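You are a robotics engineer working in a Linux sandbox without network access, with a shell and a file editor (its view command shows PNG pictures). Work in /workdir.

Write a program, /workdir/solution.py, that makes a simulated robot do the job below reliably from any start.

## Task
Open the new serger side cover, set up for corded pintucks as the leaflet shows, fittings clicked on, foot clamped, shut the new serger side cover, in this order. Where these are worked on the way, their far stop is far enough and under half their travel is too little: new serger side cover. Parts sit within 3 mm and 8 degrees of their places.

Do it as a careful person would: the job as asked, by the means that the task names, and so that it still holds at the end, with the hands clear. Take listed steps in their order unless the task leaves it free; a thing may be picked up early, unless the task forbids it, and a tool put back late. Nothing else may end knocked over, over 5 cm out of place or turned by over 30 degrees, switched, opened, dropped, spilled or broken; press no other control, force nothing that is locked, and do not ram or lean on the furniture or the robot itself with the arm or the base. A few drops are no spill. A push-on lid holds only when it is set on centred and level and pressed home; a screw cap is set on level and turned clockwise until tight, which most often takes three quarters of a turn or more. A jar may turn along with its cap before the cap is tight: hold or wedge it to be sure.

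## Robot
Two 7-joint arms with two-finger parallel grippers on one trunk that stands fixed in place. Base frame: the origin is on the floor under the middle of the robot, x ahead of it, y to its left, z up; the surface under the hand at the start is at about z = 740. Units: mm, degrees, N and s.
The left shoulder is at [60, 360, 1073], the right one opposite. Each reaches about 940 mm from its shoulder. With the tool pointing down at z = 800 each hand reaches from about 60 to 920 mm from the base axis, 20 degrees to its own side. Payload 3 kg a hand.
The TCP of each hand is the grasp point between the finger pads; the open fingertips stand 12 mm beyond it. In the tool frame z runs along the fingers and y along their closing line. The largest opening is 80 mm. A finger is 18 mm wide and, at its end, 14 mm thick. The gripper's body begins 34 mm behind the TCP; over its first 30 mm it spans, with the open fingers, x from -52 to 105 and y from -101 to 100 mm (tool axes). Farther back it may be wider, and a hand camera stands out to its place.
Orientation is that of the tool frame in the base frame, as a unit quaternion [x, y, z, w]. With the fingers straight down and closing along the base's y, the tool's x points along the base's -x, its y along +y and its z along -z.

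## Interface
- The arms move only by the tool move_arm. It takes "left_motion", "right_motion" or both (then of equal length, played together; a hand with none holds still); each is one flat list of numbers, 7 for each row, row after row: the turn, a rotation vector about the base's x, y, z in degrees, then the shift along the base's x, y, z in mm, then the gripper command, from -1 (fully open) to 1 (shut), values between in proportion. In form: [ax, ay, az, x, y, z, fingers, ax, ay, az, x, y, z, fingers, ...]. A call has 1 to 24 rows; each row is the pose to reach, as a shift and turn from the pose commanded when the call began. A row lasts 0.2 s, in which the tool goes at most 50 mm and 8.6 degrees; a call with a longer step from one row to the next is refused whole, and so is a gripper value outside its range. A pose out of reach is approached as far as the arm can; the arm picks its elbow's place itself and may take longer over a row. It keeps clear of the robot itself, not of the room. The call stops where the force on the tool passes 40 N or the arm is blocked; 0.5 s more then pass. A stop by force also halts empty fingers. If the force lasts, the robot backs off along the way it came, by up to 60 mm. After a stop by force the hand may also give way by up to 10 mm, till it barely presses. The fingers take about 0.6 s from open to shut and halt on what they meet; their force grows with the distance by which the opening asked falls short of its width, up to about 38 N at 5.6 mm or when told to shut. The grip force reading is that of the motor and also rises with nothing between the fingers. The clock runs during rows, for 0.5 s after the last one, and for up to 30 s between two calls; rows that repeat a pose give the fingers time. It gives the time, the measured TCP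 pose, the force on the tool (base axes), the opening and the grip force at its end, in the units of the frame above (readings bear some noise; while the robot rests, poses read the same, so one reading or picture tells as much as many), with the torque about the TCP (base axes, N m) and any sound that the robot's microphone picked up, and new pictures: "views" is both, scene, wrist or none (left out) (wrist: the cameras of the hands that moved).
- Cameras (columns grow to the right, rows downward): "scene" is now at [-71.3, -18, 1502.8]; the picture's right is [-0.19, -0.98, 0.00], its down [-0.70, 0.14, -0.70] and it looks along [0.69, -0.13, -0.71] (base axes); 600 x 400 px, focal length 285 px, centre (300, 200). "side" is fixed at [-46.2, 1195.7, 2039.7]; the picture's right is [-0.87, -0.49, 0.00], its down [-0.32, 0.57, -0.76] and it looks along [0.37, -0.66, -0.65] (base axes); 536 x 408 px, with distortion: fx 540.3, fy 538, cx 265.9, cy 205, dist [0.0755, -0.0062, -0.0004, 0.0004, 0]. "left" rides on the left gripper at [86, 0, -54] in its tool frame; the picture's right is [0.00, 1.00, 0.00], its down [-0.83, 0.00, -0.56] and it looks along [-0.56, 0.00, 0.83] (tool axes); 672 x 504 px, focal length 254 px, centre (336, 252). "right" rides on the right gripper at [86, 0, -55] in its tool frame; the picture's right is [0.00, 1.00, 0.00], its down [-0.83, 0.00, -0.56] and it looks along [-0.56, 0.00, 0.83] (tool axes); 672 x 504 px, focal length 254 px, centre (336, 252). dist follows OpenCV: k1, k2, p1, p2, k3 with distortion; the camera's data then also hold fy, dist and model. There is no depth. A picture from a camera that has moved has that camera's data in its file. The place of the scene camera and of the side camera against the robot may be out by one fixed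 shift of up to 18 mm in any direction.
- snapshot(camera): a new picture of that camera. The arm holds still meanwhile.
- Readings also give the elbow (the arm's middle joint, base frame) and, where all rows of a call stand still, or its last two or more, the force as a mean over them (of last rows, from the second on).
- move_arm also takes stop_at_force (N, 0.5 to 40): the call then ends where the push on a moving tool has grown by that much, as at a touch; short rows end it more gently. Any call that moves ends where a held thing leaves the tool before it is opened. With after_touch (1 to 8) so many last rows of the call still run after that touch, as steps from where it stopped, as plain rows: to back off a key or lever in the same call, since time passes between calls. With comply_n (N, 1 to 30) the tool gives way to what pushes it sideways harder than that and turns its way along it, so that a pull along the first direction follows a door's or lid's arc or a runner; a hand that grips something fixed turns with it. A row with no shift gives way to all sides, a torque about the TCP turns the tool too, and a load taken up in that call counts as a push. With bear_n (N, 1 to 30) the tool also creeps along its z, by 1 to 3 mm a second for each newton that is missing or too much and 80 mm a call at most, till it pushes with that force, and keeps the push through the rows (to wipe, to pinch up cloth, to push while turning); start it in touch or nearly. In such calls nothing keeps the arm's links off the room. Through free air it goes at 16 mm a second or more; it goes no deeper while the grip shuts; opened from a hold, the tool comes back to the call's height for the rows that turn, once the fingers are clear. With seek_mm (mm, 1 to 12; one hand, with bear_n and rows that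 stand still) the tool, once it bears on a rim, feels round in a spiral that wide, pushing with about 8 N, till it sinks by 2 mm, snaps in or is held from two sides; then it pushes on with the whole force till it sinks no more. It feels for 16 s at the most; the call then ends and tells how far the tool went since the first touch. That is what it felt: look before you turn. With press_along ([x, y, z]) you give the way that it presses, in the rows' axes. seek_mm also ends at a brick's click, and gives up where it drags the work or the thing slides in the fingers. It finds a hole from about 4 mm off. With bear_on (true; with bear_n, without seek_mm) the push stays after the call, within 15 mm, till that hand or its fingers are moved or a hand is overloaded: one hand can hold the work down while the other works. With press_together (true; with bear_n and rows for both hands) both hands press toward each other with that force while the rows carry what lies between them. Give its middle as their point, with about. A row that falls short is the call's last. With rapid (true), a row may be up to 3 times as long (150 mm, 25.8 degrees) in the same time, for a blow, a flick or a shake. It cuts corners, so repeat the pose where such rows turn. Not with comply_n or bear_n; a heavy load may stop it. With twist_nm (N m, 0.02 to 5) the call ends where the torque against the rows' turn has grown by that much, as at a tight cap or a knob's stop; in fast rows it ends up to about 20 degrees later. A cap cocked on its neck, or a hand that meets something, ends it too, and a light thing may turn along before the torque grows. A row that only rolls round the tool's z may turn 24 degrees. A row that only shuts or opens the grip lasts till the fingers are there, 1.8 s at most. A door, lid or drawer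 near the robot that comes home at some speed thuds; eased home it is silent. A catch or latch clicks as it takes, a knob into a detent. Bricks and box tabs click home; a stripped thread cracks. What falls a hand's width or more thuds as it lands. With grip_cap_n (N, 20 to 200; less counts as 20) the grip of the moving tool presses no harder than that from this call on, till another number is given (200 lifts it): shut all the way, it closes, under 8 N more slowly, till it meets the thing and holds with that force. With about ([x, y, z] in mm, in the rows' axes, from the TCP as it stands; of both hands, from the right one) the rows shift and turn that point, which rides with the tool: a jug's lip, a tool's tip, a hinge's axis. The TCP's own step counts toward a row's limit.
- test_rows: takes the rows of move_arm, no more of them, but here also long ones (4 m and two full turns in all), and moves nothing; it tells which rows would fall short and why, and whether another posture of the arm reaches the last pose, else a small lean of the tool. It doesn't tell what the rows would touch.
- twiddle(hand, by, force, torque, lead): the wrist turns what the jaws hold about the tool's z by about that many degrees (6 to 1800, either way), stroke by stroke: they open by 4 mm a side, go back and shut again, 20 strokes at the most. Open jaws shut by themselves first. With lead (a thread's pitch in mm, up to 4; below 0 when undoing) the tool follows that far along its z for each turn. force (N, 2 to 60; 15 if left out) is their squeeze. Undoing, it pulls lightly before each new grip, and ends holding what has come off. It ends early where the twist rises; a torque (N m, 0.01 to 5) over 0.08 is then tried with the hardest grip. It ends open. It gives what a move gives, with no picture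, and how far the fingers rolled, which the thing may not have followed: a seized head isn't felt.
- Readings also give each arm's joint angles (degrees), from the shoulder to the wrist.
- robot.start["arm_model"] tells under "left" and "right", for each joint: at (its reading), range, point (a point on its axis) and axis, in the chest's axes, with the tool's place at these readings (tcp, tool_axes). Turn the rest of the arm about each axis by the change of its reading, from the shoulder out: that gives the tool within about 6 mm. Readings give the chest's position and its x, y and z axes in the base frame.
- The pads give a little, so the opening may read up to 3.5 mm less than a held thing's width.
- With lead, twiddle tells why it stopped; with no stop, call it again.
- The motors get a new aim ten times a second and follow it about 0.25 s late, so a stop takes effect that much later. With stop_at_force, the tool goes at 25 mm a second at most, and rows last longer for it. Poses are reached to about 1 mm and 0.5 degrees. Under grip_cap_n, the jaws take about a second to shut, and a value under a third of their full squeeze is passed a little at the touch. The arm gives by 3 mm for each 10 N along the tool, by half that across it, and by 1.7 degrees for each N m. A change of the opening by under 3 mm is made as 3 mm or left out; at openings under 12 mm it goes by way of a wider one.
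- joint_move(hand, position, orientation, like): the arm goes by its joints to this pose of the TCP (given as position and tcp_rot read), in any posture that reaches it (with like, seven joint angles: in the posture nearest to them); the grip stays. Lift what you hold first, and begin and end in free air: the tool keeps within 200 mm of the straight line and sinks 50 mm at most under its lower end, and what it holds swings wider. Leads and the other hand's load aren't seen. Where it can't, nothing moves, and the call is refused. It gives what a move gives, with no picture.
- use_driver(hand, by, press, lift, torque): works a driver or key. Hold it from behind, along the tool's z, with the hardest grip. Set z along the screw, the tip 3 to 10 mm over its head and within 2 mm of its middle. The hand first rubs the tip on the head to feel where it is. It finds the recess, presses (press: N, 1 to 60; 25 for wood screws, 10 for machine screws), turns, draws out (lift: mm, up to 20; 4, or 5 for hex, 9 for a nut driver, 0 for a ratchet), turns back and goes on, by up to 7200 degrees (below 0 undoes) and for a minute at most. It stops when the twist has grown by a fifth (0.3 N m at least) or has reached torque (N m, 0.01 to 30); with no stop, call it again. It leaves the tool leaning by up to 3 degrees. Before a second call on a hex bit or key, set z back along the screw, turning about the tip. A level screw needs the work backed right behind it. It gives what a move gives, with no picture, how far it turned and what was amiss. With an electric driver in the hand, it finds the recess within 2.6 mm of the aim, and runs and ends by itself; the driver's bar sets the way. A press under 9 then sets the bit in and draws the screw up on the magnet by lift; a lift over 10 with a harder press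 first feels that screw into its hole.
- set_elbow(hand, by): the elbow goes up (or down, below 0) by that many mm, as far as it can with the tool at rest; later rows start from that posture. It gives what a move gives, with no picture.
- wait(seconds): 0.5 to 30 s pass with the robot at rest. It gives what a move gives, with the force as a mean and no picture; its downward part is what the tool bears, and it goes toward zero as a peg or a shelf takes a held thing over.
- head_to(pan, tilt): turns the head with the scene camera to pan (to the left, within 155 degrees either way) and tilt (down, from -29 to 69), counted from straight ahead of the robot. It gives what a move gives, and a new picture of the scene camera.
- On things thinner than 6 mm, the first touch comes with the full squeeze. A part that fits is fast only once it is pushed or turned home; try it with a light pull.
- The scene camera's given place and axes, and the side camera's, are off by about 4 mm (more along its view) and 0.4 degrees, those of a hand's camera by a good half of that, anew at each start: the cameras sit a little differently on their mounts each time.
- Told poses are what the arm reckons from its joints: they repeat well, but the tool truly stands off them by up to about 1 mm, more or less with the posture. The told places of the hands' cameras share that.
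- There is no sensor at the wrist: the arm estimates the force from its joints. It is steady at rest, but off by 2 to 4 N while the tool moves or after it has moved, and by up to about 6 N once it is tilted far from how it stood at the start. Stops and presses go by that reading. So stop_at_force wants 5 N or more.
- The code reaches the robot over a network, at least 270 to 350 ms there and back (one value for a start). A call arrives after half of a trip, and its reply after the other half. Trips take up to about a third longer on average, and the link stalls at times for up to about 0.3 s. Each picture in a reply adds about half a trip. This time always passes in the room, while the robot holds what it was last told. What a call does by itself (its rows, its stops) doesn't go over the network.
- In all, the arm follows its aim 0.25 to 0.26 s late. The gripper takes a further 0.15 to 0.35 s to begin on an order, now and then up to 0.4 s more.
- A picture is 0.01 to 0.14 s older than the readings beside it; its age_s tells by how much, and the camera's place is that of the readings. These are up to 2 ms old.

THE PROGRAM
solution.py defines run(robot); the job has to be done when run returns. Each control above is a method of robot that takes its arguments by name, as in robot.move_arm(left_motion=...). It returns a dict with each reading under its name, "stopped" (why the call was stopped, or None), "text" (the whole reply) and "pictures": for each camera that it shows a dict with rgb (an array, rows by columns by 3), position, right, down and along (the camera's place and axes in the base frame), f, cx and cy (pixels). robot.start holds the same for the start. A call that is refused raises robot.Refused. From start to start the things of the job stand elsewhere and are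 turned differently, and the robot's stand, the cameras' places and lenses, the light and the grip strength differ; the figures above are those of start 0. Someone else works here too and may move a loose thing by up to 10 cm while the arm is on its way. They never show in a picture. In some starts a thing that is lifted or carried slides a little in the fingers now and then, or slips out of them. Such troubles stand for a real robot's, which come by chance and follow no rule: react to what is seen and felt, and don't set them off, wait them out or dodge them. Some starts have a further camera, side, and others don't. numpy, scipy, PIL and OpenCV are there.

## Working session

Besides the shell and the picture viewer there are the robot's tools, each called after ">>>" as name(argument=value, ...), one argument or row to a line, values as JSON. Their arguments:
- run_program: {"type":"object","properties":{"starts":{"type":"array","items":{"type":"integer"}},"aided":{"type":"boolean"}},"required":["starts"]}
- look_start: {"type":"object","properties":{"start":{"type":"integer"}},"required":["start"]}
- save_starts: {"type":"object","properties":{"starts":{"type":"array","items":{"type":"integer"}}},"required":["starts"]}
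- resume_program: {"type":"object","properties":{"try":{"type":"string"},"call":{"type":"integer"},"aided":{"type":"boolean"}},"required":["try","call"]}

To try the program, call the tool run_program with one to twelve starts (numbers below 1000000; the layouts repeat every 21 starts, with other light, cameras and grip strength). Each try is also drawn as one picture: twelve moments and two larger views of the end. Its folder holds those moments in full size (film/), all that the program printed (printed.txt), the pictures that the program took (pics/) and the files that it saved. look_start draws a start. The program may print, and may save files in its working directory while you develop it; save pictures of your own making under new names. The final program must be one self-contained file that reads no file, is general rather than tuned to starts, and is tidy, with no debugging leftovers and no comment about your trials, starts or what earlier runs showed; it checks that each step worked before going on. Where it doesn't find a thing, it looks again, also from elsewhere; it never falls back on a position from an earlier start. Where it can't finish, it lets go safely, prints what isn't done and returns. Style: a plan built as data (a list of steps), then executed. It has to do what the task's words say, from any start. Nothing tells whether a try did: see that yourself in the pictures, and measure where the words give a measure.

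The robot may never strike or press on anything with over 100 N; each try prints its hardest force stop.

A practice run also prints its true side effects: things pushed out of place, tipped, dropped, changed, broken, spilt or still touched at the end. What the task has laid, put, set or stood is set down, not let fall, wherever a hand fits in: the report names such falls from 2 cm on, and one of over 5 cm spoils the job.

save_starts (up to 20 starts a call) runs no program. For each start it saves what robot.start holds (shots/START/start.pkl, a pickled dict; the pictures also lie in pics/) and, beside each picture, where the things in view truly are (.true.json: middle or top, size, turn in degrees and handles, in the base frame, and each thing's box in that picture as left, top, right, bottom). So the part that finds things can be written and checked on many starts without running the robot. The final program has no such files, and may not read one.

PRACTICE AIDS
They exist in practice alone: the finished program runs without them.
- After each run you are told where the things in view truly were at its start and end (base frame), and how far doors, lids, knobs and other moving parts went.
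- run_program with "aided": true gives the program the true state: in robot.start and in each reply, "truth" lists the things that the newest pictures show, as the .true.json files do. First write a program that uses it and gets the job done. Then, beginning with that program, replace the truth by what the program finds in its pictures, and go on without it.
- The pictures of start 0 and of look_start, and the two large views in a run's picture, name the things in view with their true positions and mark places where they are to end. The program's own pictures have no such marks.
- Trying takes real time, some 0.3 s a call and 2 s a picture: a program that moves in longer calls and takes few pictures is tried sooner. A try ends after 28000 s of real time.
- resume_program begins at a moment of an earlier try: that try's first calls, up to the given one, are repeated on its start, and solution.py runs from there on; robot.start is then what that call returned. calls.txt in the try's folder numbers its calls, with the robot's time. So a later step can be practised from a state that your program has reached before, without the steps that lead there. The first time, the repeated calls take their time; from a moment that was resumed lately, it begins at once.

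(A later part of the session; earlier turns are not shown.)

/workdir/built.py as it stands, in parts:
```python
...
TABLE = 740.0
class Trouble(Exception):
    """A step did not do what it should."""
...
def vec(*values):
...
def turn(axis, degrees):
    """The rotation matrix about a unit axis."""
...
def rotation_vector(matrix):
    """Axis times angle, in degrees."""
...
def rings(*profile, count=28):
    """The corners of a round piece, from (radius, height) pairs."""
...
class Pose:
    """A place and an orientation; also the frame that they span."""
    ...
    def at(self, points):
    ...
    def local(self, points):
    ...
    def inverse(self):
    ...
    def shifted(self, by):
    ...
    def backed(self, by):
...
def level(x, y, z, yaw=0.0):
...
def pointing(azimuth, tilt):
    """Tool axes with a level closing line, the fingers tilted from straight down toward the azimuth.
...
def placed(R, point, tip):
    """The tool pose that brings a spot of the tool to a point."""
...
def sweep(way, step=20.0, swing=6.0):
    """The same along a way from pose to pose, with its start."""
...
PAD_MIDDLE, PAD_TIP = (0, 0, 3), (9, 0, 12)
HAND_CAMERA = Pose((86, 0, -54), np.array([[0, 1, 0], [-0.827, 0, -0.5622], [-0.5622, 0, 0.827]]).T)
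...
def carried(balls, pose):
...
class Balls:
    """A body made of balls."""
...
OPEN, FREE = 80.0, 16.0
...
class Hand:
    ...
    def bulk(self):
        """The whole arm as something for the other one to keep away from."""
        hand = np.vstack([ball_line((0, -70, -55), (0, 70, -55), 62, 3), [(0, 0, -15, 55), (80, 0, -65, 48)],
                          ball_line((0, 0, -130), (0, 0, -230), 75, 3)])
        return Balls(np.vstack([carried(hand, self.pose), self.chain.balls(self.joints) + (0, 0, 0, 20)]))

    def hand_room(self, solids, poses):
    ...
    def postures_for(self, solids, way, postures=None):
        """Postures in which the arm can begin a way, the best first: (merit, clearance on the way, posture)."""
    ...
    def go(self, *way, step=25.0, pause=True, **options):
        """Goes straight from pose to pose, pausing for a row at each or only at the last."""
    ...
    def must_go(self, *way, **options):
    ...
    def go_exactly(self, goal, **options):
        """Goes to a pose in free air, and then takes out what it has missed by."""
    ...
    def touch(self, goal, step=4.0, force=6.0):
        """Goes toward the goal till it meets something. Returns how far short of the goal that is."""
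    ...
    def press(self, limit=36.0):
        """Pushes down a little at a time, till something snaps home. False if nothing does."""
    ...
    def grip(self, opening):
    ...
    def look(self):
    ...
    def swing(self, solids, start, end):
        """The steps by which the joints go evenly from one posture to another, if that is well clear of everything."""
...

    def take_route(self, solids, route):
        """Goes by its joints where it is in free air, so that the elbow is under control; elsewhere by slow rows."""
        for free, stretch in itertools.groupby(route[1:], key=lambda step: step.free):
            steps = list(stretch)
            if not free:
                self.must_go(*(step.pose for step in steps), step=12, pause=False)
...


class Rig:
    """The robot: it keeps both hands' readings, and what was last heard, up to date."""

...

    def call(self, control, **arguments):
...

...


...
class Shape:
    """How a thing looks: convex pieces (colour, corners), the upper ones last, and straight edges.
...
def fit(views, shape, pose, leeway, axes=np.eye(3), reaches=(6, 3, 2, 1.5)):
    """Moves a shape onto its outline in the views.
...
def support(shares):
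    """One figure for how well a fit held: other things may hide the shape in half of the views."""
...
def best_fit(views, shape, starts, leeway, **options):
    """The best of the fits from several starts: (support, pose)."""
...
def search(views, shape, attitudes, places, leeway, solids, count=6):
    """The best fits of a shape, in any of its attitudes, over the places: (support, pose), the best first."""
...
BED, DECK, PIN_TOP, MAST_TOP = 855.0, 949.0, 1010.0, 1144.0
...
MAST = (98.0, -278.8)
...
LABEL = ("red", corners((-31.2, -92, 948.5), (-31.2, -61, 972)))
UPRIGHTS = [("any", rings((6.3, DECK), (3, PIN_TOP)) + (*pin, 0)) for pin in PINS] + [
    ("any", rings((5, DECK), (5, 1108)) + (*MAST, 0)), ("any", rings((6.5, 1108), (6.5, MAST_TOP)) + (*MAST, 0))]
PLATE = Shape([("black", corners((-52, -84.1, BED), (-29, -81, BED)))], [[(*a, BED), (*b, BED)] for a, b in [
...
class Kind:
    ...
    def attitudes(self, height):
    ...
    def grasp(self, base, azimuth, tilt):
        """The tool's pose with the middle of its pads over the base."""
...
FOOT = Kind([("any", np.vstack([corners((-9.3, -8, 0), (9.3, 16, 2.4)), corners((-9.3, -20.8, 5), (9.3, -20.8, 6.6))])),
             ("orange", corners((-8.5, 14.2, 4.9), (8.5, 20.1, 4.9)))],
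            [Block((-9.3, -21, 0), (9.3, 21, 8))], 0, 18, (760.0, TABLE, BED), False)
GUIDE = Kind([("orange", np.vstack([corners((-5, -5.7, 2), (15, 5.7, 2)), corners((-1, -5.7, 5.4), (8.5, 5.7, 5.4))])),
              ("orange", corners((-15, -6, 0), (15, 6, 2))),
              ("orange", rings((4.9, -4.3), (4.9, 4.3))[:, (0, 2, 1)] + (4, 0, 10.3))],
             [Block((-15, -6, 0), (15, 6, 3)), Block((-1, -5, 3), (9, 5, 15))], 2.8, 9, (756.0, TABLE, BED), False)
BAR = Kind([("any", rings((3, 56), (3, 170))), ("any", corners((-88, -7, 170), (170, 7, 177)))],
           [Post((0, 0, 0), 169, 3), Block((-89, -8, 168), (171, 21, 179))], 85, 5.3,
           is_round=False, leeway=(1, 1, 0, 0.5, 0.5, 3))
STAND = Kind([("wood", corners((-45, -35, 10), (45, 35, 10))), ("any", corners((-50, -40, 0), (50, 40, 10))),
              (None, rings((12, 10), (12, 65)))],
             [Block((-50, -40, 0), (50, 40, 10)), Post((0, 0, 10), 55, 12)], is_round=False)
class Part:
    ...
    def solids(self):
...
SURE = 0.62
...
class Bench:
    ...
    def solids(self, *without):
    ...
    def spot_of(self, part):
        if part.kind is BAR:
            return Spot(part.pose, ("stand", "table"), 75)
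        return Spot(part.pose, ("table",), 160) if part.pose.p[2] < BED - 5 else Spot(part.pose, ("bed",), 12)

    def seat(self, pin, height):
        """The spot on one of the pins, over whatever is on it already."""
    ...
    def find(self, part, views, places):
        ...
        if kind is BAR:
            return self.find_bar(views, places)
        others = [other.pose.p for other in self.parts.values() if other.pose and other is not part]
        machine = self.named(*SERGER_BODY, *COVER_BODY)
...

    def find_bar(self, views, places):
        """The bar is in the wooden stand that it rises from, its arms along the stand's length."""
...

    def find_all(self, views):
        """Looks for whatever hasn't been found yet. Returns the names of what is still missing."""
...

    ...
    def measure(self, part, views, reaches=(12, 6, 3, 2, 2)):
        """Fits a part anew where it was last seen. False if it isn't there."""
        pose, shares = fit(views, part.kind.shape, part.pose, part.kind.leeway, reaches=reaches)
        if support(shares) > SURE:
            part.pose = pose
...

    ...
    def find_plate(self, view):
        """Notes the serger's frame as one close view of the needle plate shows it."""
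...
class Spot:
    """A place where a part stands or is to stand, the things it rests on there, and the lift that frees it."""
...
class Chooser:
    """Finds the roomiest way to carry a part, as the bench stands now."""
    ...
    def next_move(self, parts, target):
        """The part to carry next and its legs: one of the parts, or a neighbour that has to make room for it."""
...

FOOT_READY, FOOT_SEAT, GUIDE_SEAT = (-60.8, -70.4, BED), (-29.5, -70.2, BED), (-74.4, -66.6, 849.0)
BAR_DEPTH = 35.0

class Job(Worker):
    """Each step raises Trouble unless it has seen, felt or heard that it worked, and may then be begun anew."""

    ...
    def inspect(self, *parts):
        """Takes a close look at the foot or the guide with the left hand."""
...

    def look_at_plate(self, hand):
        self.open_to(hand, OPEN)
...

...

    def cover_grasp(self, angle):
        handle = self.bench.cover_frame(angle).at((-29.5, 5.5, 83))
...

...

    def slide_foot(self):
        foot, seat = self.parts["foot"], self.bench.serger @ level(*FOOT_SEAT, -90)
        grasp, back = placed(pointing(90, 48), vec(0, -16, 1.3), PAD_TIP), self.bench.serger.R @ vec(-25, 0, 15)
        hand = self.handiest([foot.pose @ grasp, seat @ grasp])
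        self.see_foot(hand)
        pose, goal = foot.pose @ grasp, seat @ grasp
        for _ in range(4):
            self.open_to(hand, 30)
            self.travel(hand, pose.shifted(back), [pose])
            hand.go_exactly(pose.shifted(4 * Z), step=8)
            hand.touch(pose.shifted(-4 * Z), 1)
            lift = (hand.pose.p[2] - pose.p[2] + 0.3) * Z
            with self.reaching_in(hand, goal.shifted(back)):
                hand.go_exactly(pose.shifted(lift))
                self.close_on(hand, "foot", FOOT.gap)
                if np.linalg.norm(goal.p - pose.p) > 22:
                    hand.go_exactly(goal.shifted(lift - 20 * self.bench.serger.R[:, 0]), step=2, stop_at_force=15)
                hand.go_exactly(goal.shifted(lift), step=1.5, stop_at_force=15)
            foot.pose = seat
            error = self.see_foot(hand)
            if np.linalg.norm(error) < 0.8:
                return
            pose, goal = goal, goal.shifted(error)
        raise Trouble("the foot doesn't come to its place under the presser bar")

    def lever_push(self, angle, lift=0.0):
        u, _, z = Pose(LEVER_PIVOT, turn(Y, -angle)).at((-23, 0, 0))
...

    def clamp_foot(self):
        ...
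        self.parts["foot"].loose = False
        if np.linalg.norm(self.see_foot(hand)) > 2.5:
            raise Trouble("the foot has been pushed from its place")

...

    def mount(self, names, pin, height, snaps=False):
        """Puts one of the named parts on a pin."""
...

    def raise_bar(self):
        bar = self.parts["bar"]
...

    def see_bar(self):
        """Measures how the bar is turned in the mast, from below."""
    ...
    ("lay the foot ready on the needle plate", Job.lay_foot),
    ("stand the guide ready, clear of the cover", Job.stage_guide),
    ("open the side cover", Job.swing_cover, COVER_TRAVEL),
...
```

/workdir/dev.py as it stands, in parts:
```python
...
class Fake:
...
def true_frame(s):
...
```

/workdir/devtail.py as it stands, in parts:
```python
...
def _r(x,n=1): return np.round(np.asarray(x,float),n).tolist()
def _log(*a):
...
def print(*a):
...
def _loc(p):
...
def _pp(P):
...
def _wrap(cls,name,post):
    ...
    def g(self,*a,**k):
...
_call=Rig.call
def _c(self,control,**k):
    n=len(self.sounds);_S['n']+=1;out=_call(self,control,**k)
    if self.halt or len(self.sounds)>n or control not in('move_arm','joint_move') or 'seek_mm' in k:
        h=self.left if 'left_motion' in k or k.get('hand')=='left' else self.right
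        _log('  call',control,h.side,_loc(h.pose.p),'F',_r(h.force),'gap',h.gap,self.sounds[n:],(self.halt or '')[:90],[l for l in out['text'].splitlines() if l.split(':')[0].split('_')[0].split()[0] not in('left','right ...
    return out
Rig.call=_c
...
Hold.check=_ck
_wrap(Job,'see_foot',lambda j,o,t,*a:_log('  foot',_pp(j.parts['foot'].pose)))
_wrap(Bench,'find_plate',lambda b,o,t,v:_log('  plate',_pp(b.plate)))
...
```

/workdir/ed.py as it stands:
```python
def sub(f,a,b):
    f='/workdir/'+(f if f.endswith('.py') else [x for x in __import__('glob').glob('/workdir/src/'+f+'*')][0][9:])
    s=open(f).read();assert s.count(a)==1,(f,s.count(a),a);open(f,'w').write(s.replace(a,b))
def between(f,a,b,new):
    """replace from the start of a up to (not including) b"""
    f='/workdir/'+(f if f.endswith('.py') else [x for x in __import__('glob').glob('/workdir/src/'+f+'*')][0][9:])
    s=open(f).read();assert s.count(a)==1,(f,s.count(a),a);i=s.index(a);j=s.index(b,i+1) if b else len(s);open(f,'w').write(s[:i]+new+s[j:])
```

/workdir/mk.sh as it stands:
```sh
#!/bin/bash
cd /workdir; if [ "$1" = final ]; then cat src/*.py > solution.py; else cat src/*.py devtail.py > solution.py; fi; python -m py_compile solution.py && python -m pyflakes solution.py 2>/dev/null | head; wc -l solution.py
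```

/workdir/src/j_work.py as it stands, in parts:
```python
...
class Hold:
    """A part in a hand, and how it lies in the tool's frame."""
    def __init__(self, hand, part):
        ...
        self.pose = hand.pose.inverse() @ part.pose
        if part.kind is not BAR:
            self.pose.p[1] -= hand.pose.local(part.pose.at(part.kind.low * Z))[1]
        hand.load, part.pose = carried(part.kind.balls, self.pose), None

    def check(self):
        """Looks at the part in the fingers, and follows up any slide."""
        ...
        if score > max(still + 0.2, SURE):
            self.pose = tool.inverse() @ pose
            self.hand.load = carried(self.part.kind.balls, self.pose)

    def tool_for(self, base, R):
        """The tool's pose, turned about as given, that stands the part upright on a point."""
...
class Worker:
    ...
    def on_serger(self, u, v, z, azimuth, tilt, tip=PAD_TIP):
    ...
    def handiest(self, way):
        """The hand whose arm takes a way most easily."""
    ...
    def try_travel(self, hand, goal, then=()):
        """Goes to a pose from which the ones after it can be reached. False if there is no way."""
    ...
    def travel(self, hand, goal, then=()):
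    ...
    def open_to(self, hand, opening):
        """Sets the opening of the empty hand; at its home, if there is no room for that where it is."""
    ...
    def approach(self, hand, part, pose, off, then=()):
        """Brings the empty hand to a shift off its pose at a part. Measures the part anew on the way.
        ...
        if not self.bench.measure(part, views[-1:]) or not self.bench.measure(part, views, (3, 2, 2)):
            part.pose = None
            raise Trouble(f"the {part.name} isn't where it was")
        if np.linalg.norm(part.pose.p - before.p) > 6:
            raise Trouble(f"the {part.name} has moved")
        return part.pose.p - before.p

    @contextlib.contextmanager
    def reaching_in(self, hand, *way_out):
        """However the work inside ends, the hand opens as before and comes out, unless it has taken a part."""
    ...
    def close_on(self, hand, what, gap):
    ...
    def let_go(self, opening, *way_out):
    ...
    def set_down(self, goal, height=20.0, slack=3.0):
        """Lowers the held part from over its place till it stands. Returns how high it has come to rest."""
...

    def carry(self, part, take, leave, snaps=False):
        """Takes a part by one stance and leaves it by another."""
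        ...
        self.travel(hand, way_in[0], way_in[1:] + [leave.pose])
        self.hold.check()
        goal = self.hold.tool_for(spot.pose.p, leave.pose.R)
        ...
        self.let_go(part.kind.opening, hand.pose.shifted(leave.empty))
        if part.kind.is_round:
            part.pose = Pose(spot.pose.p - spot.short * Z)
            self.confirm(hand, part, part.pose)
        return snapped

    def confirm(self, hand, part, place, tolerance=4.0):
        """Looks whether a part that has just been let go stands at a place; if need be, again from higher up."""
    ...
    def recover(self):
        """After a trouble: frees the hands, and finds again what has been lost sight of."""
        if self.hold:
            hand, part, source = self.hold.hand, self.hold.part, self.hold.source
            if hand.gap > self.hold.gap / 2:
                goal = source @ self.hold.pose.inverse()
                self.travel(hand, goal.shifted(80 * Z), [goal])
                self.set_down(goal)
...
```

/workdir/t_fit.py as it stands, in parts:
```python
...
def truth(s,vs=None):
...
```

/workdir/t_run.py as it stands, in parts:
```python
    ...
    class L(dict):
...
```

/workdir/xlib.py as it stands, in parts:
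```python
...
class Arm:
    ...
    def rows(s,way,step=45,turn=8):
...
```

```bash
cd /workdir && export OMP_NUM_THREADS=1 && cat > t_stage.py <<'E'
from t_run import *
job=Job(Fake(0));b=job.bench;l,r=job.left,job.right
def face(G,side,tilt): return GUIDE.grasp(G.at((3.5,0,0)),G.yaw+side,tilt)
def best(h,way,gap,*without):
    S=b.solids(*without);h.gap=h.opening=gap
    Q=h.postures_for(S,way);r=h.hand_room(b.solids('bed','cover top','table',*without),sweep(way)).min()
    return f'{Q[0][0]:5.2f}/{Q[0][1]:2.0f}/{r:2.0f}' if Q else '     --    '
for s in range(21):
    b.serger=F=true_frame(s);b.cover=0;L=[]
    T=dict(truth(s))['guide'];g=face(T,0,30)
    L.append(f'{np.round(F.local(T.p)[:2])} {T.yaw-20:.0f} pick '+best(l,[g.shifted(45*Z),g],22))
    for a,t in ((48,40),(50,44)):
        b.cover=0
        G=F@level(-116,-118,BED,-90+a);g=face(G,0,30)
        L.append('| put '+best(l,[g.shifted(25*Z),g],22));b.cover=55
        T=placed(pointing(90,t),vec(4,-1,6),PAD_TIP);S=F@level(*GUIDE_SEAT,-90)
        way=[(G@T).shifted(25*Z),G@T,(G@T).shifted(4*Z),(S@T).shifted(10*Z),S@T,(S@T).shifted(22*Z)]
        L.append('L '+best(l,way,14)+' R '+best(r,way,14))
    print(s,F.p[:2],' '.join(L))
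E
python t_stage.py
```

```text
0 [518.  70.] [126.  92.] -101 pick  0.83/31/40 | put  0.81/36/11 L      --     R  0.26/36/11 | put  0.80/36/14 L      --     R  0.20/36/11
1 [518.  70.] [ 79. 221.] -142 pick  0.90/36/40 | put  0.81/36/11 L      --     R  0.26/36/11 | put  0.80/36/14 L      --     R  0.20/36/11
2 [568. 120.] [197.  60.] -125 pick  0.87/36/40 | put  0.83/36/11 L      --     R  0.71/32/11 | put  0.82/36/14 L      --     R  0.29/36/11
3 [468. 120.] [ 24. 105.] -142 pick  0.77/29/28 | put  0.63/36/11 L      --     R  0.17/36/11 | put  0.62/36/14 L      --     R  0.14/36/11
4 [468.  20.] [ 67. 208.] -131 pick  0.89/36/40 | put  0.79/36/11 L      --     R  0.17/36/11 | put  0.78/36/14 L      --     R  0.11/36/11
5 [468. 120.] [230. 147.] -75 pick  0.87/36/40 | put  0.63/36/11 L      --     R  0.17/36/11 | put  0.62/36/14 L      --     R  0.14/36/11
6 [518. -30.] [13. 96.] -114 pick  0.82/31/26 | put  0.84/36/11 L      --     R  0.23/36/11 | put  0.83/36/14 L      --     R  0.18/36/11
7 [518.  70.] [140. 231.] -109 pick  0.89/36/40 | put  0.81/36/11 L      --     R  0.26/36/11 | put  0.80/36/14 L      --     R  0.20/36/11
8 [468. 120.] [172. 145.] -74 pick  0.86/36/40 | put  0.63/36/11 L      --     R  0.17/36/11 | put  0.62/36/14 L      --     R  0.14/36/11
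9 [518. 170.] [154. 156.] -110 pick  0.89/36/40 | put  0.74/35/11 L      --     R  0.47/36/11 | put  0.72/36/14 L      --     R  0.22/36/11
10 [468.  20.] [155. 218.] -116 pick  0.89/36/40 | put  0.79/36/11 L      --     R  0.17/36/11 | put  0.78/36/14 L      --     R  0.11/36/11
11 [518.  70.] [159.  95.] -73 pick  0.82/36/40 | put  0.81/36/11 L      --     R  0.26/36/11 | put  0.80/36/14 L      --     R  0.20/36/11
12 [468.  20.] [67. 77.] -138 pick  0.79/30/ 7 | put  0.79/36/11 L      --     R  0.17/36/11 | put  0.78/36/14 L      --     R  0.11/36/11
13 [618. 170.] [162. 181.] -137 pick  0.87/36/40 | put  0.86/36/11 L -0.40/ 6/11 R  0.75/30/11 | put  0.85/36/14 L      --     R  0.74/31/11
14 [518. 170.] [ 58. 111.] -78 pick  0.80/22/40 | put  0.74/35/11 L      --     R  0.47/36/11 | put  0.72/36/14 L      --     R  0.22/36/11
15 [518. 170.] [163. 102.] -93 pick  0.88/36/40 | put  0.74/35/11 L      --     R  0.47/36/11 | put  0.72/36/14 L      --     R  0.22/36/11
16 [468. 120.] [115.  82.] -132 pick  0.78/30/40 | put  0.63/36/11 L      --     R  0.17/36/11 | put  0.62/36/14 L      --     R  0.14/36/11
17 [618. -30.] [166. 185.] -103 pick  0.88/36/40 | put  0.86/36/11 L      --     R  0.56/36/11 | put  0.86/36/14 L      --     R  0.39/29/11
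18 [518. 170.] [ 86. 226.] -116 pick  0.90/36/40 | put  0.74/35/11 L      --     R  0.47/36/11 | put  0.72/36/14 L      --     R  0.22/36/11
19 [418. -30.] [ 79. 195.] -117 pick  0.87/36/40 | put  0.77/36/11 L      --     R -0.11/36/11 | put  0.76/31/14 L      --     R -0.19/36/11
20 [518.  70.] [ 35. 110.] -126 pick  0.86/31/40 | put  0.81/36/11 L      --     R  0.26/36/11 | put  0.80/36/14 L      --     R  0.20/36/11
```

```bash
cd /workdir && export OMP_NUM_THREADS=1
cat > /tmp/e.py <<'E'
import sys;sys.path.insert(0,'/workdir')
from ed import *
# ---- hand
sub('d_hand','''        return Balls(np.vstack([carried(hand, self.pose), self.chain''','''        return Balls(np.vstack([carried(np.vstack([hand, self.load]), self.pose), self.chain''')
between('d_hand','    def take_route','class Rig','''    def hop(self, step):
        """Goes to a step by its joints. False if the robot knows no such way."""
        try:
            self.rig.call("joint_move", hand=self.side, position=step.pose.p.tolist(), like=step.posture.tolist(),
                          orientation=Rotation.from_matrix(step.pose.R).as_quat().tolist())
        except Trouble:
            return False
        if self.rig.halt:
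            raise Trouble(f"the {self.side} hand was stopped: {self.rig.halt}")
        self.aim = step.pose
        return True

    def take_route(self, solids, route):
        """Goes by its joints where it is in free air, so that the elbow is under control; elsewhere by slow rows."""
        for free, stretch in itertools.groupby(route[1:], key=lambda step: step.free):
            steps = list(stretch)
            if not free:
                self.must_go(*(step.pose for step in steps), step=12, pause=False)
            while free and steps:
                near = np.cumprod([np.abs(step.posture - self.joints).max() < 60 for step in steps]).sum()
                clear = (k for k in range(near - 1, -1, -2) if self.swing(solids, self.joints, steps[k].posture))
                k = next((k for k in itertools.islice(clear, 0, 9, 3) if self.hop(steps[k])), None)
                if k is None:
                    k = min(3, len(steps) - 1)
                    self.must_go(*(step.pose for step in steps[:k + 1]), step=12, pause=False)
                steps = steps[k + 1:]
        self.aim = self.pose


''')
sub('devtail.py',"""    n=len(self.sounds);_S['n']+=1;out=_call(self,control,**k)
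""","""    n=len(self.sounds);_S['n']+=1
    try: out=_call(self,control,**k)
    except Trouble as t:
        _S['n']-=1;h=self.left if k.get('hand')=='left' else self.right;_log('  REFUSED',str(t)[:70],_r(h.pose.p,0),_r(h.joints,0),_r(k.get('position',0),0),_r(k.get('like',0),0));raise
""")
# ---- parts
sub('g_parts','''    ("any", rings((5, DECK), (5, 1108)) + (*MAST, 0)), ("any", rings((6.5, 1108), (6.5, MAST_TOP)) + (*MAST, 0))]''','''    (colour, points + (*MAST, 0)) for colour, points in MAST_SHAPE.pieces]''')
sub('g_parts','UPRIGHTS = [','''MAST_SHAPE = Shape([("any", rings((5, DECK), (5, 1108))), ("any", rings((6.5, 1108), (6.5, MAST_TOP)))])
UPRIGHTS = [''')
sub('g_parts','''is_round=False, leeway=(1, 1, 0, 0.5, 0.5, 3))''','''is_round=False, leeway=(0.7, 0.7, 0, 1, 1, 3))
STEM = Shape([("any", rings((3, 0), (3, 80)))])''')
# ---- bench
between('h_bench','    def find_bar','    def find_all','''    def fit_bar(self, views, stand, yaws):
        """The bar is in the wooden stand that it rises from, its arms along the stand's length."""
        starts = [stand @ level(0, 0, 10, yaw) for yaw in yaws]
        score, pose = best_fit(views, BAR.shape, starts, BAR.leeway, reaches=(6, 4, 3, 2, 2))
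        if score > SURE:
            self.parts["bar"].pose, self.parts["stand"].pose = pose, stand
        return score > SURE

''')
sub('h_bench','''            return self.find_bar(views, places)
''','''            stands = search(views, STAND.shape, STAND.attitudes(TABLE)[:6], places, STAND.leeway, [], 10)
            return any(self.fit_bar(views, stand, (0, 180)) for _, stand in stands)
''')
sub('h_bench','''        pose, shares = fit(views, part.kind.shape, part.pose, part.kind.leeway, reaches=reaches)
''','''        if part.kind is BAR:
            stand, shares = fit(views, STAND.shape, self.parts["stand"].pose, STAND.leeway, reaches=reaches)
            return support(shares) > 0.5 and self.fit_bar(views, stand, [part.pose.yaw - stand.yaw])
        pose, shares = fit(views, part.kind.shape, part.pose, part.kind.leeway, reaches=reaches)
''')
# ---- work
sub('j_work','''        if part.kind is not BAR:
            self.pose.p[1]''','''        self.pose.p[1]''')
sub('j_work',"        self.pose.p[1] -= hand","        self.pose.p[1] -= hand") 
sub('j_work','''        hand.load, part.pose = carried(part.kind.balls, self.pose), None
''','''        part.pose = None
        self.settle(self.pose)

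    def settle(self, pose):
        self.pose, self.hand.load = pose, carried(self.part.kind.balls, pose)
''')
sub('j_work','''            self.pose = tool.inverse() @ pose
            self.hand.load = carried(self.part.kind.balls, self.pose)
''','''            self.settle(tool.inverse() @ pose)
''')
between('j_work','    def carry(','        self.hold.check()','''    def pick(self, part, take):
        hand = take.hand
        self.open_to(hand, part.kind.opening)
        pose = take.pose.shifted(part.pose.p - take.spot.pose.p)
        pose = pose.shifted(self.approach(hand, part, pose, take.empty, [pose.shifted(by) for by in take.loaded]))
        self.take(hand, part, pose)
        hand.must_go(*[pose.shifted(by) for by in take.loaded], step=12)

    def carry(self, part, take, leave, snaps=False):
        """Takes a round part by one stance and leaves it by another."""
        hand, spot = take.hand, leave.spot
        self.pick(part, take)
        way_in = [leave.pose.shifted(by) for by in reversed(leave.loaded)]
        self.travel(hand, way_in[0], way_in[1:] + [leave.pose])
''')
sub('j_work','''        if part.kind.is_round:
            part.pose = Pose(spot.pose.p - spot.short * Z)
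            self.confirm(hand, part, part.pose)
''','''        self.confirm(hand, part, Pose(spot.pose.p - spot.short * Z))
''')
sub('j_work','''        if self.hold:
            hand, part, source = self.hold.hand, self.hold.part, self.hold.source
''','''        if self.hold:
            hand, part, source = self.hold.hand, self.hold.part, self.hold.source
            if hand.gap > self.hold.gap / 2 and part.kind is BAR:
                return
''')
# ---- job
between('k_job','FOOT_READY, ','class Job','''FOOT_READY, FOOT_SEAT = level(-60.8, -70.4, BED, -90), level(-29.5, -70.2, BED, -90)
GUIDE_READY, GUIDE_SEAT = level(-116, -118, BED, -42), level(-74.4, -66.6, 849, -90)
BAR_DEPTH = 35.0


''')
between('k_job','    def look_at_plate','    def cover_grasp','''    def see_at_plate(self, hand, part):
        """Measures the foot or the guide against the needle plate. Returns its pose on the serger."""
        self.open_to(hand, OPEN)
        self.travel(hand, self.on_serger(-115, -70, 925, 0, 0, (0, 0, 0)))
        view = hand.look()
        self.bench.find_plate(view)
        starts = [part.pose.shifted(by * self.bench.plate.R[:, 0]) for by in (0, -3, 3, -7)]
        score, part.pose = best_fit([view], part.kind.shape, starts, (3, 3, 0, 0, 0, 4), reaches=(6, 4, 2, 1.5))
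        if score < 0.55:
            part.pose = None
            raise Trouble(f"the {part.name} isn't where it was put")
        return self.bench.plate.inverse() @ part.pose

    def bring_to_bed(self, part, grasp, opening, place):
        """Lays the foot or the guide ready on the bed."""
        hand, pose, place = self.left, part.pose @ grasp, self.bench.serger @ place
        self.open_to(hand, opening)
        self.travel(hand, pose.shifted(45 * Z), [pose])
        hand.go_exactly(hand.aim)
        self.take(hand, part, pose)
        hand.must_go(pose.shifted(45 * Z), step=10)
        goal = place @ self.hold.pose.inverse()
        self.travel(hand, goal.backed(25).shifted(5 * Z), [goal])
        self.set_down(goal, 9, 4)
        self.let_go(part.kind.gap + 10, hand.pose.backed(25).shifted(5 * Z))
        part.pose = place
        self.see_at_plate(hand, part)

    def lay_foot(self):
        foot = self.parts["foot"]
        self.inspect(*(part for part in (self.parts["guide"], foot) if part.loose))
        low = -2.0 if TABLE + 10 < foot.pose.p[2] < BED - 10 else 1.0
        self.bring_to_bed(foot, placed(pointing(90, 30), vec(0, -8, low), PAD_TIP), 34, FOOT_READY)

    def lay_guide(self):
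        guide = self.parts["guide"]
        self.inspect(guide)
        self.bring_to_bed(guide, GUIDE.grasp(3.5 * X, 0, 30), 22, GUIDE_READY)

''')
between('k_job','    def slide_foot','    def lever_push','''    def slide_foot(self):
        foot, serger = self.parts["foot"], self.bench.serger
        grasp, back = placed(pointing(90, 48), vec(0, -16, 1.3), PAD_TIP), serger.R @ vec(-25, 0, 15)
        hand = self.handiest([serger @ FOOT_READY @ grasp, serger @ FOOT_SEAT @ grasp])
        self.see_at_plate(hand, foot)
        pose, goal = foot.pose @ grasp, self.bench.plate @ FOOT_SEAT @ grasp
        for _ in range(4):
            self.open_to(hand, 30)
            self.travel(hand, pose.shifted(back), [pose])
            hand.go_exactly(pose.shifted(4 * Z), step=8)
            hand.touch(pose.shifted(-4 * Z), 1)
            lift = (hand.pose.p[2] - pose.p[2] + 0.3) * Z
            with self.reaching_in(hand, goal.shifted(back)):
                hand.go_exactly(pose.shifted(lift))
                self.close_on(hand, "foot", FOOT.gap)
                if np.linalg.norm(goal.p - pose.p) > 22:
                    hand.go_exactly(goal.shifted(lift - 20 * serger.R[:, 0]), step=2, stop_at_force=15)
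                hand.go_exactly(goal.shifted(lift), step=1.5, stop_at_force=15)
            foot.pose = serger @ FOOT_SEAT
            error = FOOT_SEAT.p - self.see_at_plate(hand, foot).p
            if (np.abs(error[:2]) < (0.8, 1.1)).all():
                return
            pose, goal = goal, goal.shifted(serger.R @ (error * (1, 1, 0)))
        raise Trouble("the foot doesn't come to its place under the presser bar")

''')
between('k_job','''        if np.linalg.norm(self.see_foot''','    def mount','''        if np.linalg.norm((self.see_at_plate(self.right, self.parts["foot"]).p - FOOT_SEAT.p)[:2]) > 1.5:
            raise Trouble("the foot has been pushed from its place")

    @staticmethod
    def tube_grasp(guide, height):
        return guide @ placed(pointing(90, 40), vec(4, -1, height), PAD_TIP)

    def drop_in_guide(self):
        """Takes the guide by its tube, the only grip that has room at the pocket, and lowers it in."""
        hand, guide = self.right, self.parts["guide"]
        pose, seat = self.tube_grasp(guide.pose, 6), self.bench.plate @ GUIDE_SEAT
        self.open_to(hand, 14)
        self.travel(hand, pose.shifted(25 * Z), [pose, self.tube_grasp(seat, 16), self.tube_grasp(seat, 6)])
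        hand.go_exactly(pose.shifted(12 * Z), step=8)
        hand.must_go(pose.shifted(3 * Z), step=4)
        hand.touch(pose.shifted(-4 * Z), 0.7, 5)
        height = 6.6 + hand.pose.p[2] - pose.p[2]
        with self.reaching_in(hand, pose.shifted(25 * Z)):
            if abs(height - 6.4) > 2.5:
                raise Trouble("the fingers don't come down beside the guide's tube")
            hand.go(self.tube_grasp(guide.pose, height))
            self.close_on(hand, "guide", 9.5)
            self.hold = Hold(hand, guide)
        goal = self.tube_grasp(seat, height)
        hand.must_go(hand.aim.shifted(4 * Z), goal.shifted(10 * Z), step=9)
        for offset in ((0, 0), (-1.2, 0), (1.2, 0), (0, 1.2), (0, -1.2), (-2.4, 0), (2.4, 0)):
            if self.set_down(goal.shifted(seat.R @ vec(*offset[::-1], 0)), 7) < 3.5:
                break
        self.let_go(15, hand.pose.shifted(22 * Z))

    def seat_guide(self):
        hand, guide = self.right, self.parts["guide"]
        self.see_at_plate(hand, guide)
        self.drop_in_guide()
        hand.grip(0)
        top = placed(pointing(self.bench.serger.yaw, 40), guide.pose.at((4, 0, 15.3)), PAD_TIP)
        hand.go_exactly(top.shifted(5 * Z), step=5)
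        with self.reaching_in(hand, top.shifted(25 * Z)):
            hand.touch(top.shifted(-4 * Z), 1, 5)
            snapped = hand.press()
        guide.pose = self.bench.plate @ GUIDE_SEAT
        if np.linalg.norm(self.see_at_plate(hand, guide).p - GUIDE_SEAT.p) > 2 or not snapped:
            raise Trouble("the guide hasn't snapped in")
        guide.loose = False

''')
between('k_job','    def raise_bar','    def see_bar','''    def sight_stem(self):
        """Measures, from two sides with the left hand, how the held bar hangs. Returns where the mast is."""
        hand, hold, views = self.left, self.hold, []
        mast = self.bench.serger @ level(*MAST, 0)
        self.open_to(hand, OPEN)
        for azimuths in ((-90, -105, -75, -120), (-30, -15, -45, -55)):
            outlooks = (placed(pointing(azimuth, tilt), mast.p + (MAST_TOP + 35) * Z, HAND_CAMERA.at(distance * Z))
                        for distance in (210, 260, 330) for azimuth in azimuths for tilt in (40, 25))
            if any(self.try_travel(hand, outlook) for outlook in outlooks):
                views.append(hand.look())
        tool = hold.hand.pose
        starts = [tool @ Pose(by * Z, turn(Y, lean)) @ hold.pose for lean in range(-8, 9, 2) for by in (0, -3, 3)]
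        score, pose = best_fit(views, STEM, starts, (3, 3, 1, 2, 2, 0), reaches=(4, 3, 2, 1.5))
        if len(views) < 2 or score < SURE:
            raise Trouble("the thread bar's stem isn't to be seen over the mast")
        hold.settle(tool.inverse() @ pose)
        return fit(views, MAST_SHAPE, mast, (1.5, 1.5, 0, 0, 0, 0), reaches=(3, 2, 1.5))[0].p

    def raise_bar(self):
        hand, bar = self.right, self.parts["bar"]
        mast = Spot(self.bench.serger @ level(*MAST, MAST_TOP - BAR_DEPTH), ("mast",), BAR_DEPTH + 22)
        while self.hold is None:
            part, legs = Chooser(self.bench, (hand,)).next_move([bar], mast)
            for take, leave in legs:
                self.carry(part, take, leave) if part is not bar else self.pick(bar, take)
            self.leave = leave
        leave = self.leave
        self.travel(hand, leave.pose.shifted(leave.loaded[0]), [leave.pose])
        for _ in range(2):
            goal = self.hold.tool_for(self.sight_stem() + mast.pose.p[2] * Z, hand.pose.R)
            if np.linalg.norm(rotation_vector(goal.R @ hand.pose.R.T)) < 2.5:
                break
            hand.go_exactly(goal.shifted(mast.rise * Z), step=5)
        height = self.set_down(goal, mast.rise - 8, 8)
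        if not -6 < height < 15:
            hand.go(goal.shifted(mast.rise * Z), step=10)
            raise Trouble("the thread bar hasn't gone into the mast")
        self.let_go(BAR.opening, hand.pose.shifted(leave.empty))
        bar.pose = level(*mast.pose.p, bar.pose.yaw)

''')
sub('k_job','''    ("stand the guide ready, clear of the cover", Job.stage_guide),''','''    ("lay the guide ready on the bed", Job.lay_guide),''')
sub('devtail.py',"""_wrap(Job,'see_foot',lambda j,o,t,*a:_log('  foot',_pp(j.parts['foot'].pose)))""","""_wrap(Job,'see_at_plate',lambda j,o,t,h,p:_log('  at plate',p.name,_r(o.p),_r(o.yaw)))
_wrap(Job,'sight_stem',lambda j,o,t:_log('  stem',_pp(j.hold.hand.pose@j.hold.pose),'mast',_loc(o),'in hand',_r(j.hold.pose.p)))""")
E
python /tmp/e.py; sed -i 's/^            self.pose.p\[1\] -= /        self.pose.p[1] -= /' src/j_work.py; sed -n 12,26p src/j_work.py; ./mk.sh
```

```text
class Hold:
    """A part in a hand, and how it lies in the tool's frame."""

    def __init__(self, hand, part):
        self.hand, self.part, self.gap, self.source = hand, part, hand.gap, part.pose
        self.pose = hand.pose.inverse() @ part.pose
        self.pose.p[1] -= hand.pose.local(part.pose.at(part.kind.low * Z))[1]
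        part.pose = None
        self.settle(self.pose)

    def settle(self, pose):
        self.pose, self.hand.load = pose, carried(self.part.kind.balls, pose)

    def check(self):
        """Looks at the part in the fingers, and follows up any slide."""
2060 solution.pyTraceback (most recent call last):
  File "/tmp/e.py", line 110, in <module>
    between('k_job','FOOT_READY, ','class Job','''FOOT_READY, FOOT_SEAT = level(-60.8, -70.4, BED, -90), level(-29.5, -70.2, BED, -90)
    ~~~~~~~^^^^^^^^^^^^^^^^^^^^^^^^^^^^^^^^^^^^^^^^^^^^^^^^^^^^^^^^^^^^^^^^^^^^^^^^^^^^^^^^^^^^^^^^^^^^^^^^^^^^^^^^^^^^^^^^^^^^^^^^^^^
    GUIDE_READY, GUIDE_SEAT = level(-116, -118, BED, -42), level(-74.4, -66.6, 849, -90)
    ^^^^^^^^^^^^^^^^^^^^^^^^^^^^^^^^^^^^^^^^^^^^^^^^^^^^^^^^^^^^^^^^^^^^^^^^^^^^^^^^^^^^
    ...<2 lines>...
    
    
    ''')
    ^^^^
  File "/workdir/ed.py", line 7, in between
    s=open(f).read();assert s.count(a)==1,(f,s.count(a),a);i=s.index(a);j=s.index(b,i+1) if b else len(s);open(f,'w').write(s[:i]+new+s[j:])
                            ^^^^^^^^^^^^^
AssertionError: ('/workdir/src/k_job.py', 3, 'FOOT_READY, ')
```

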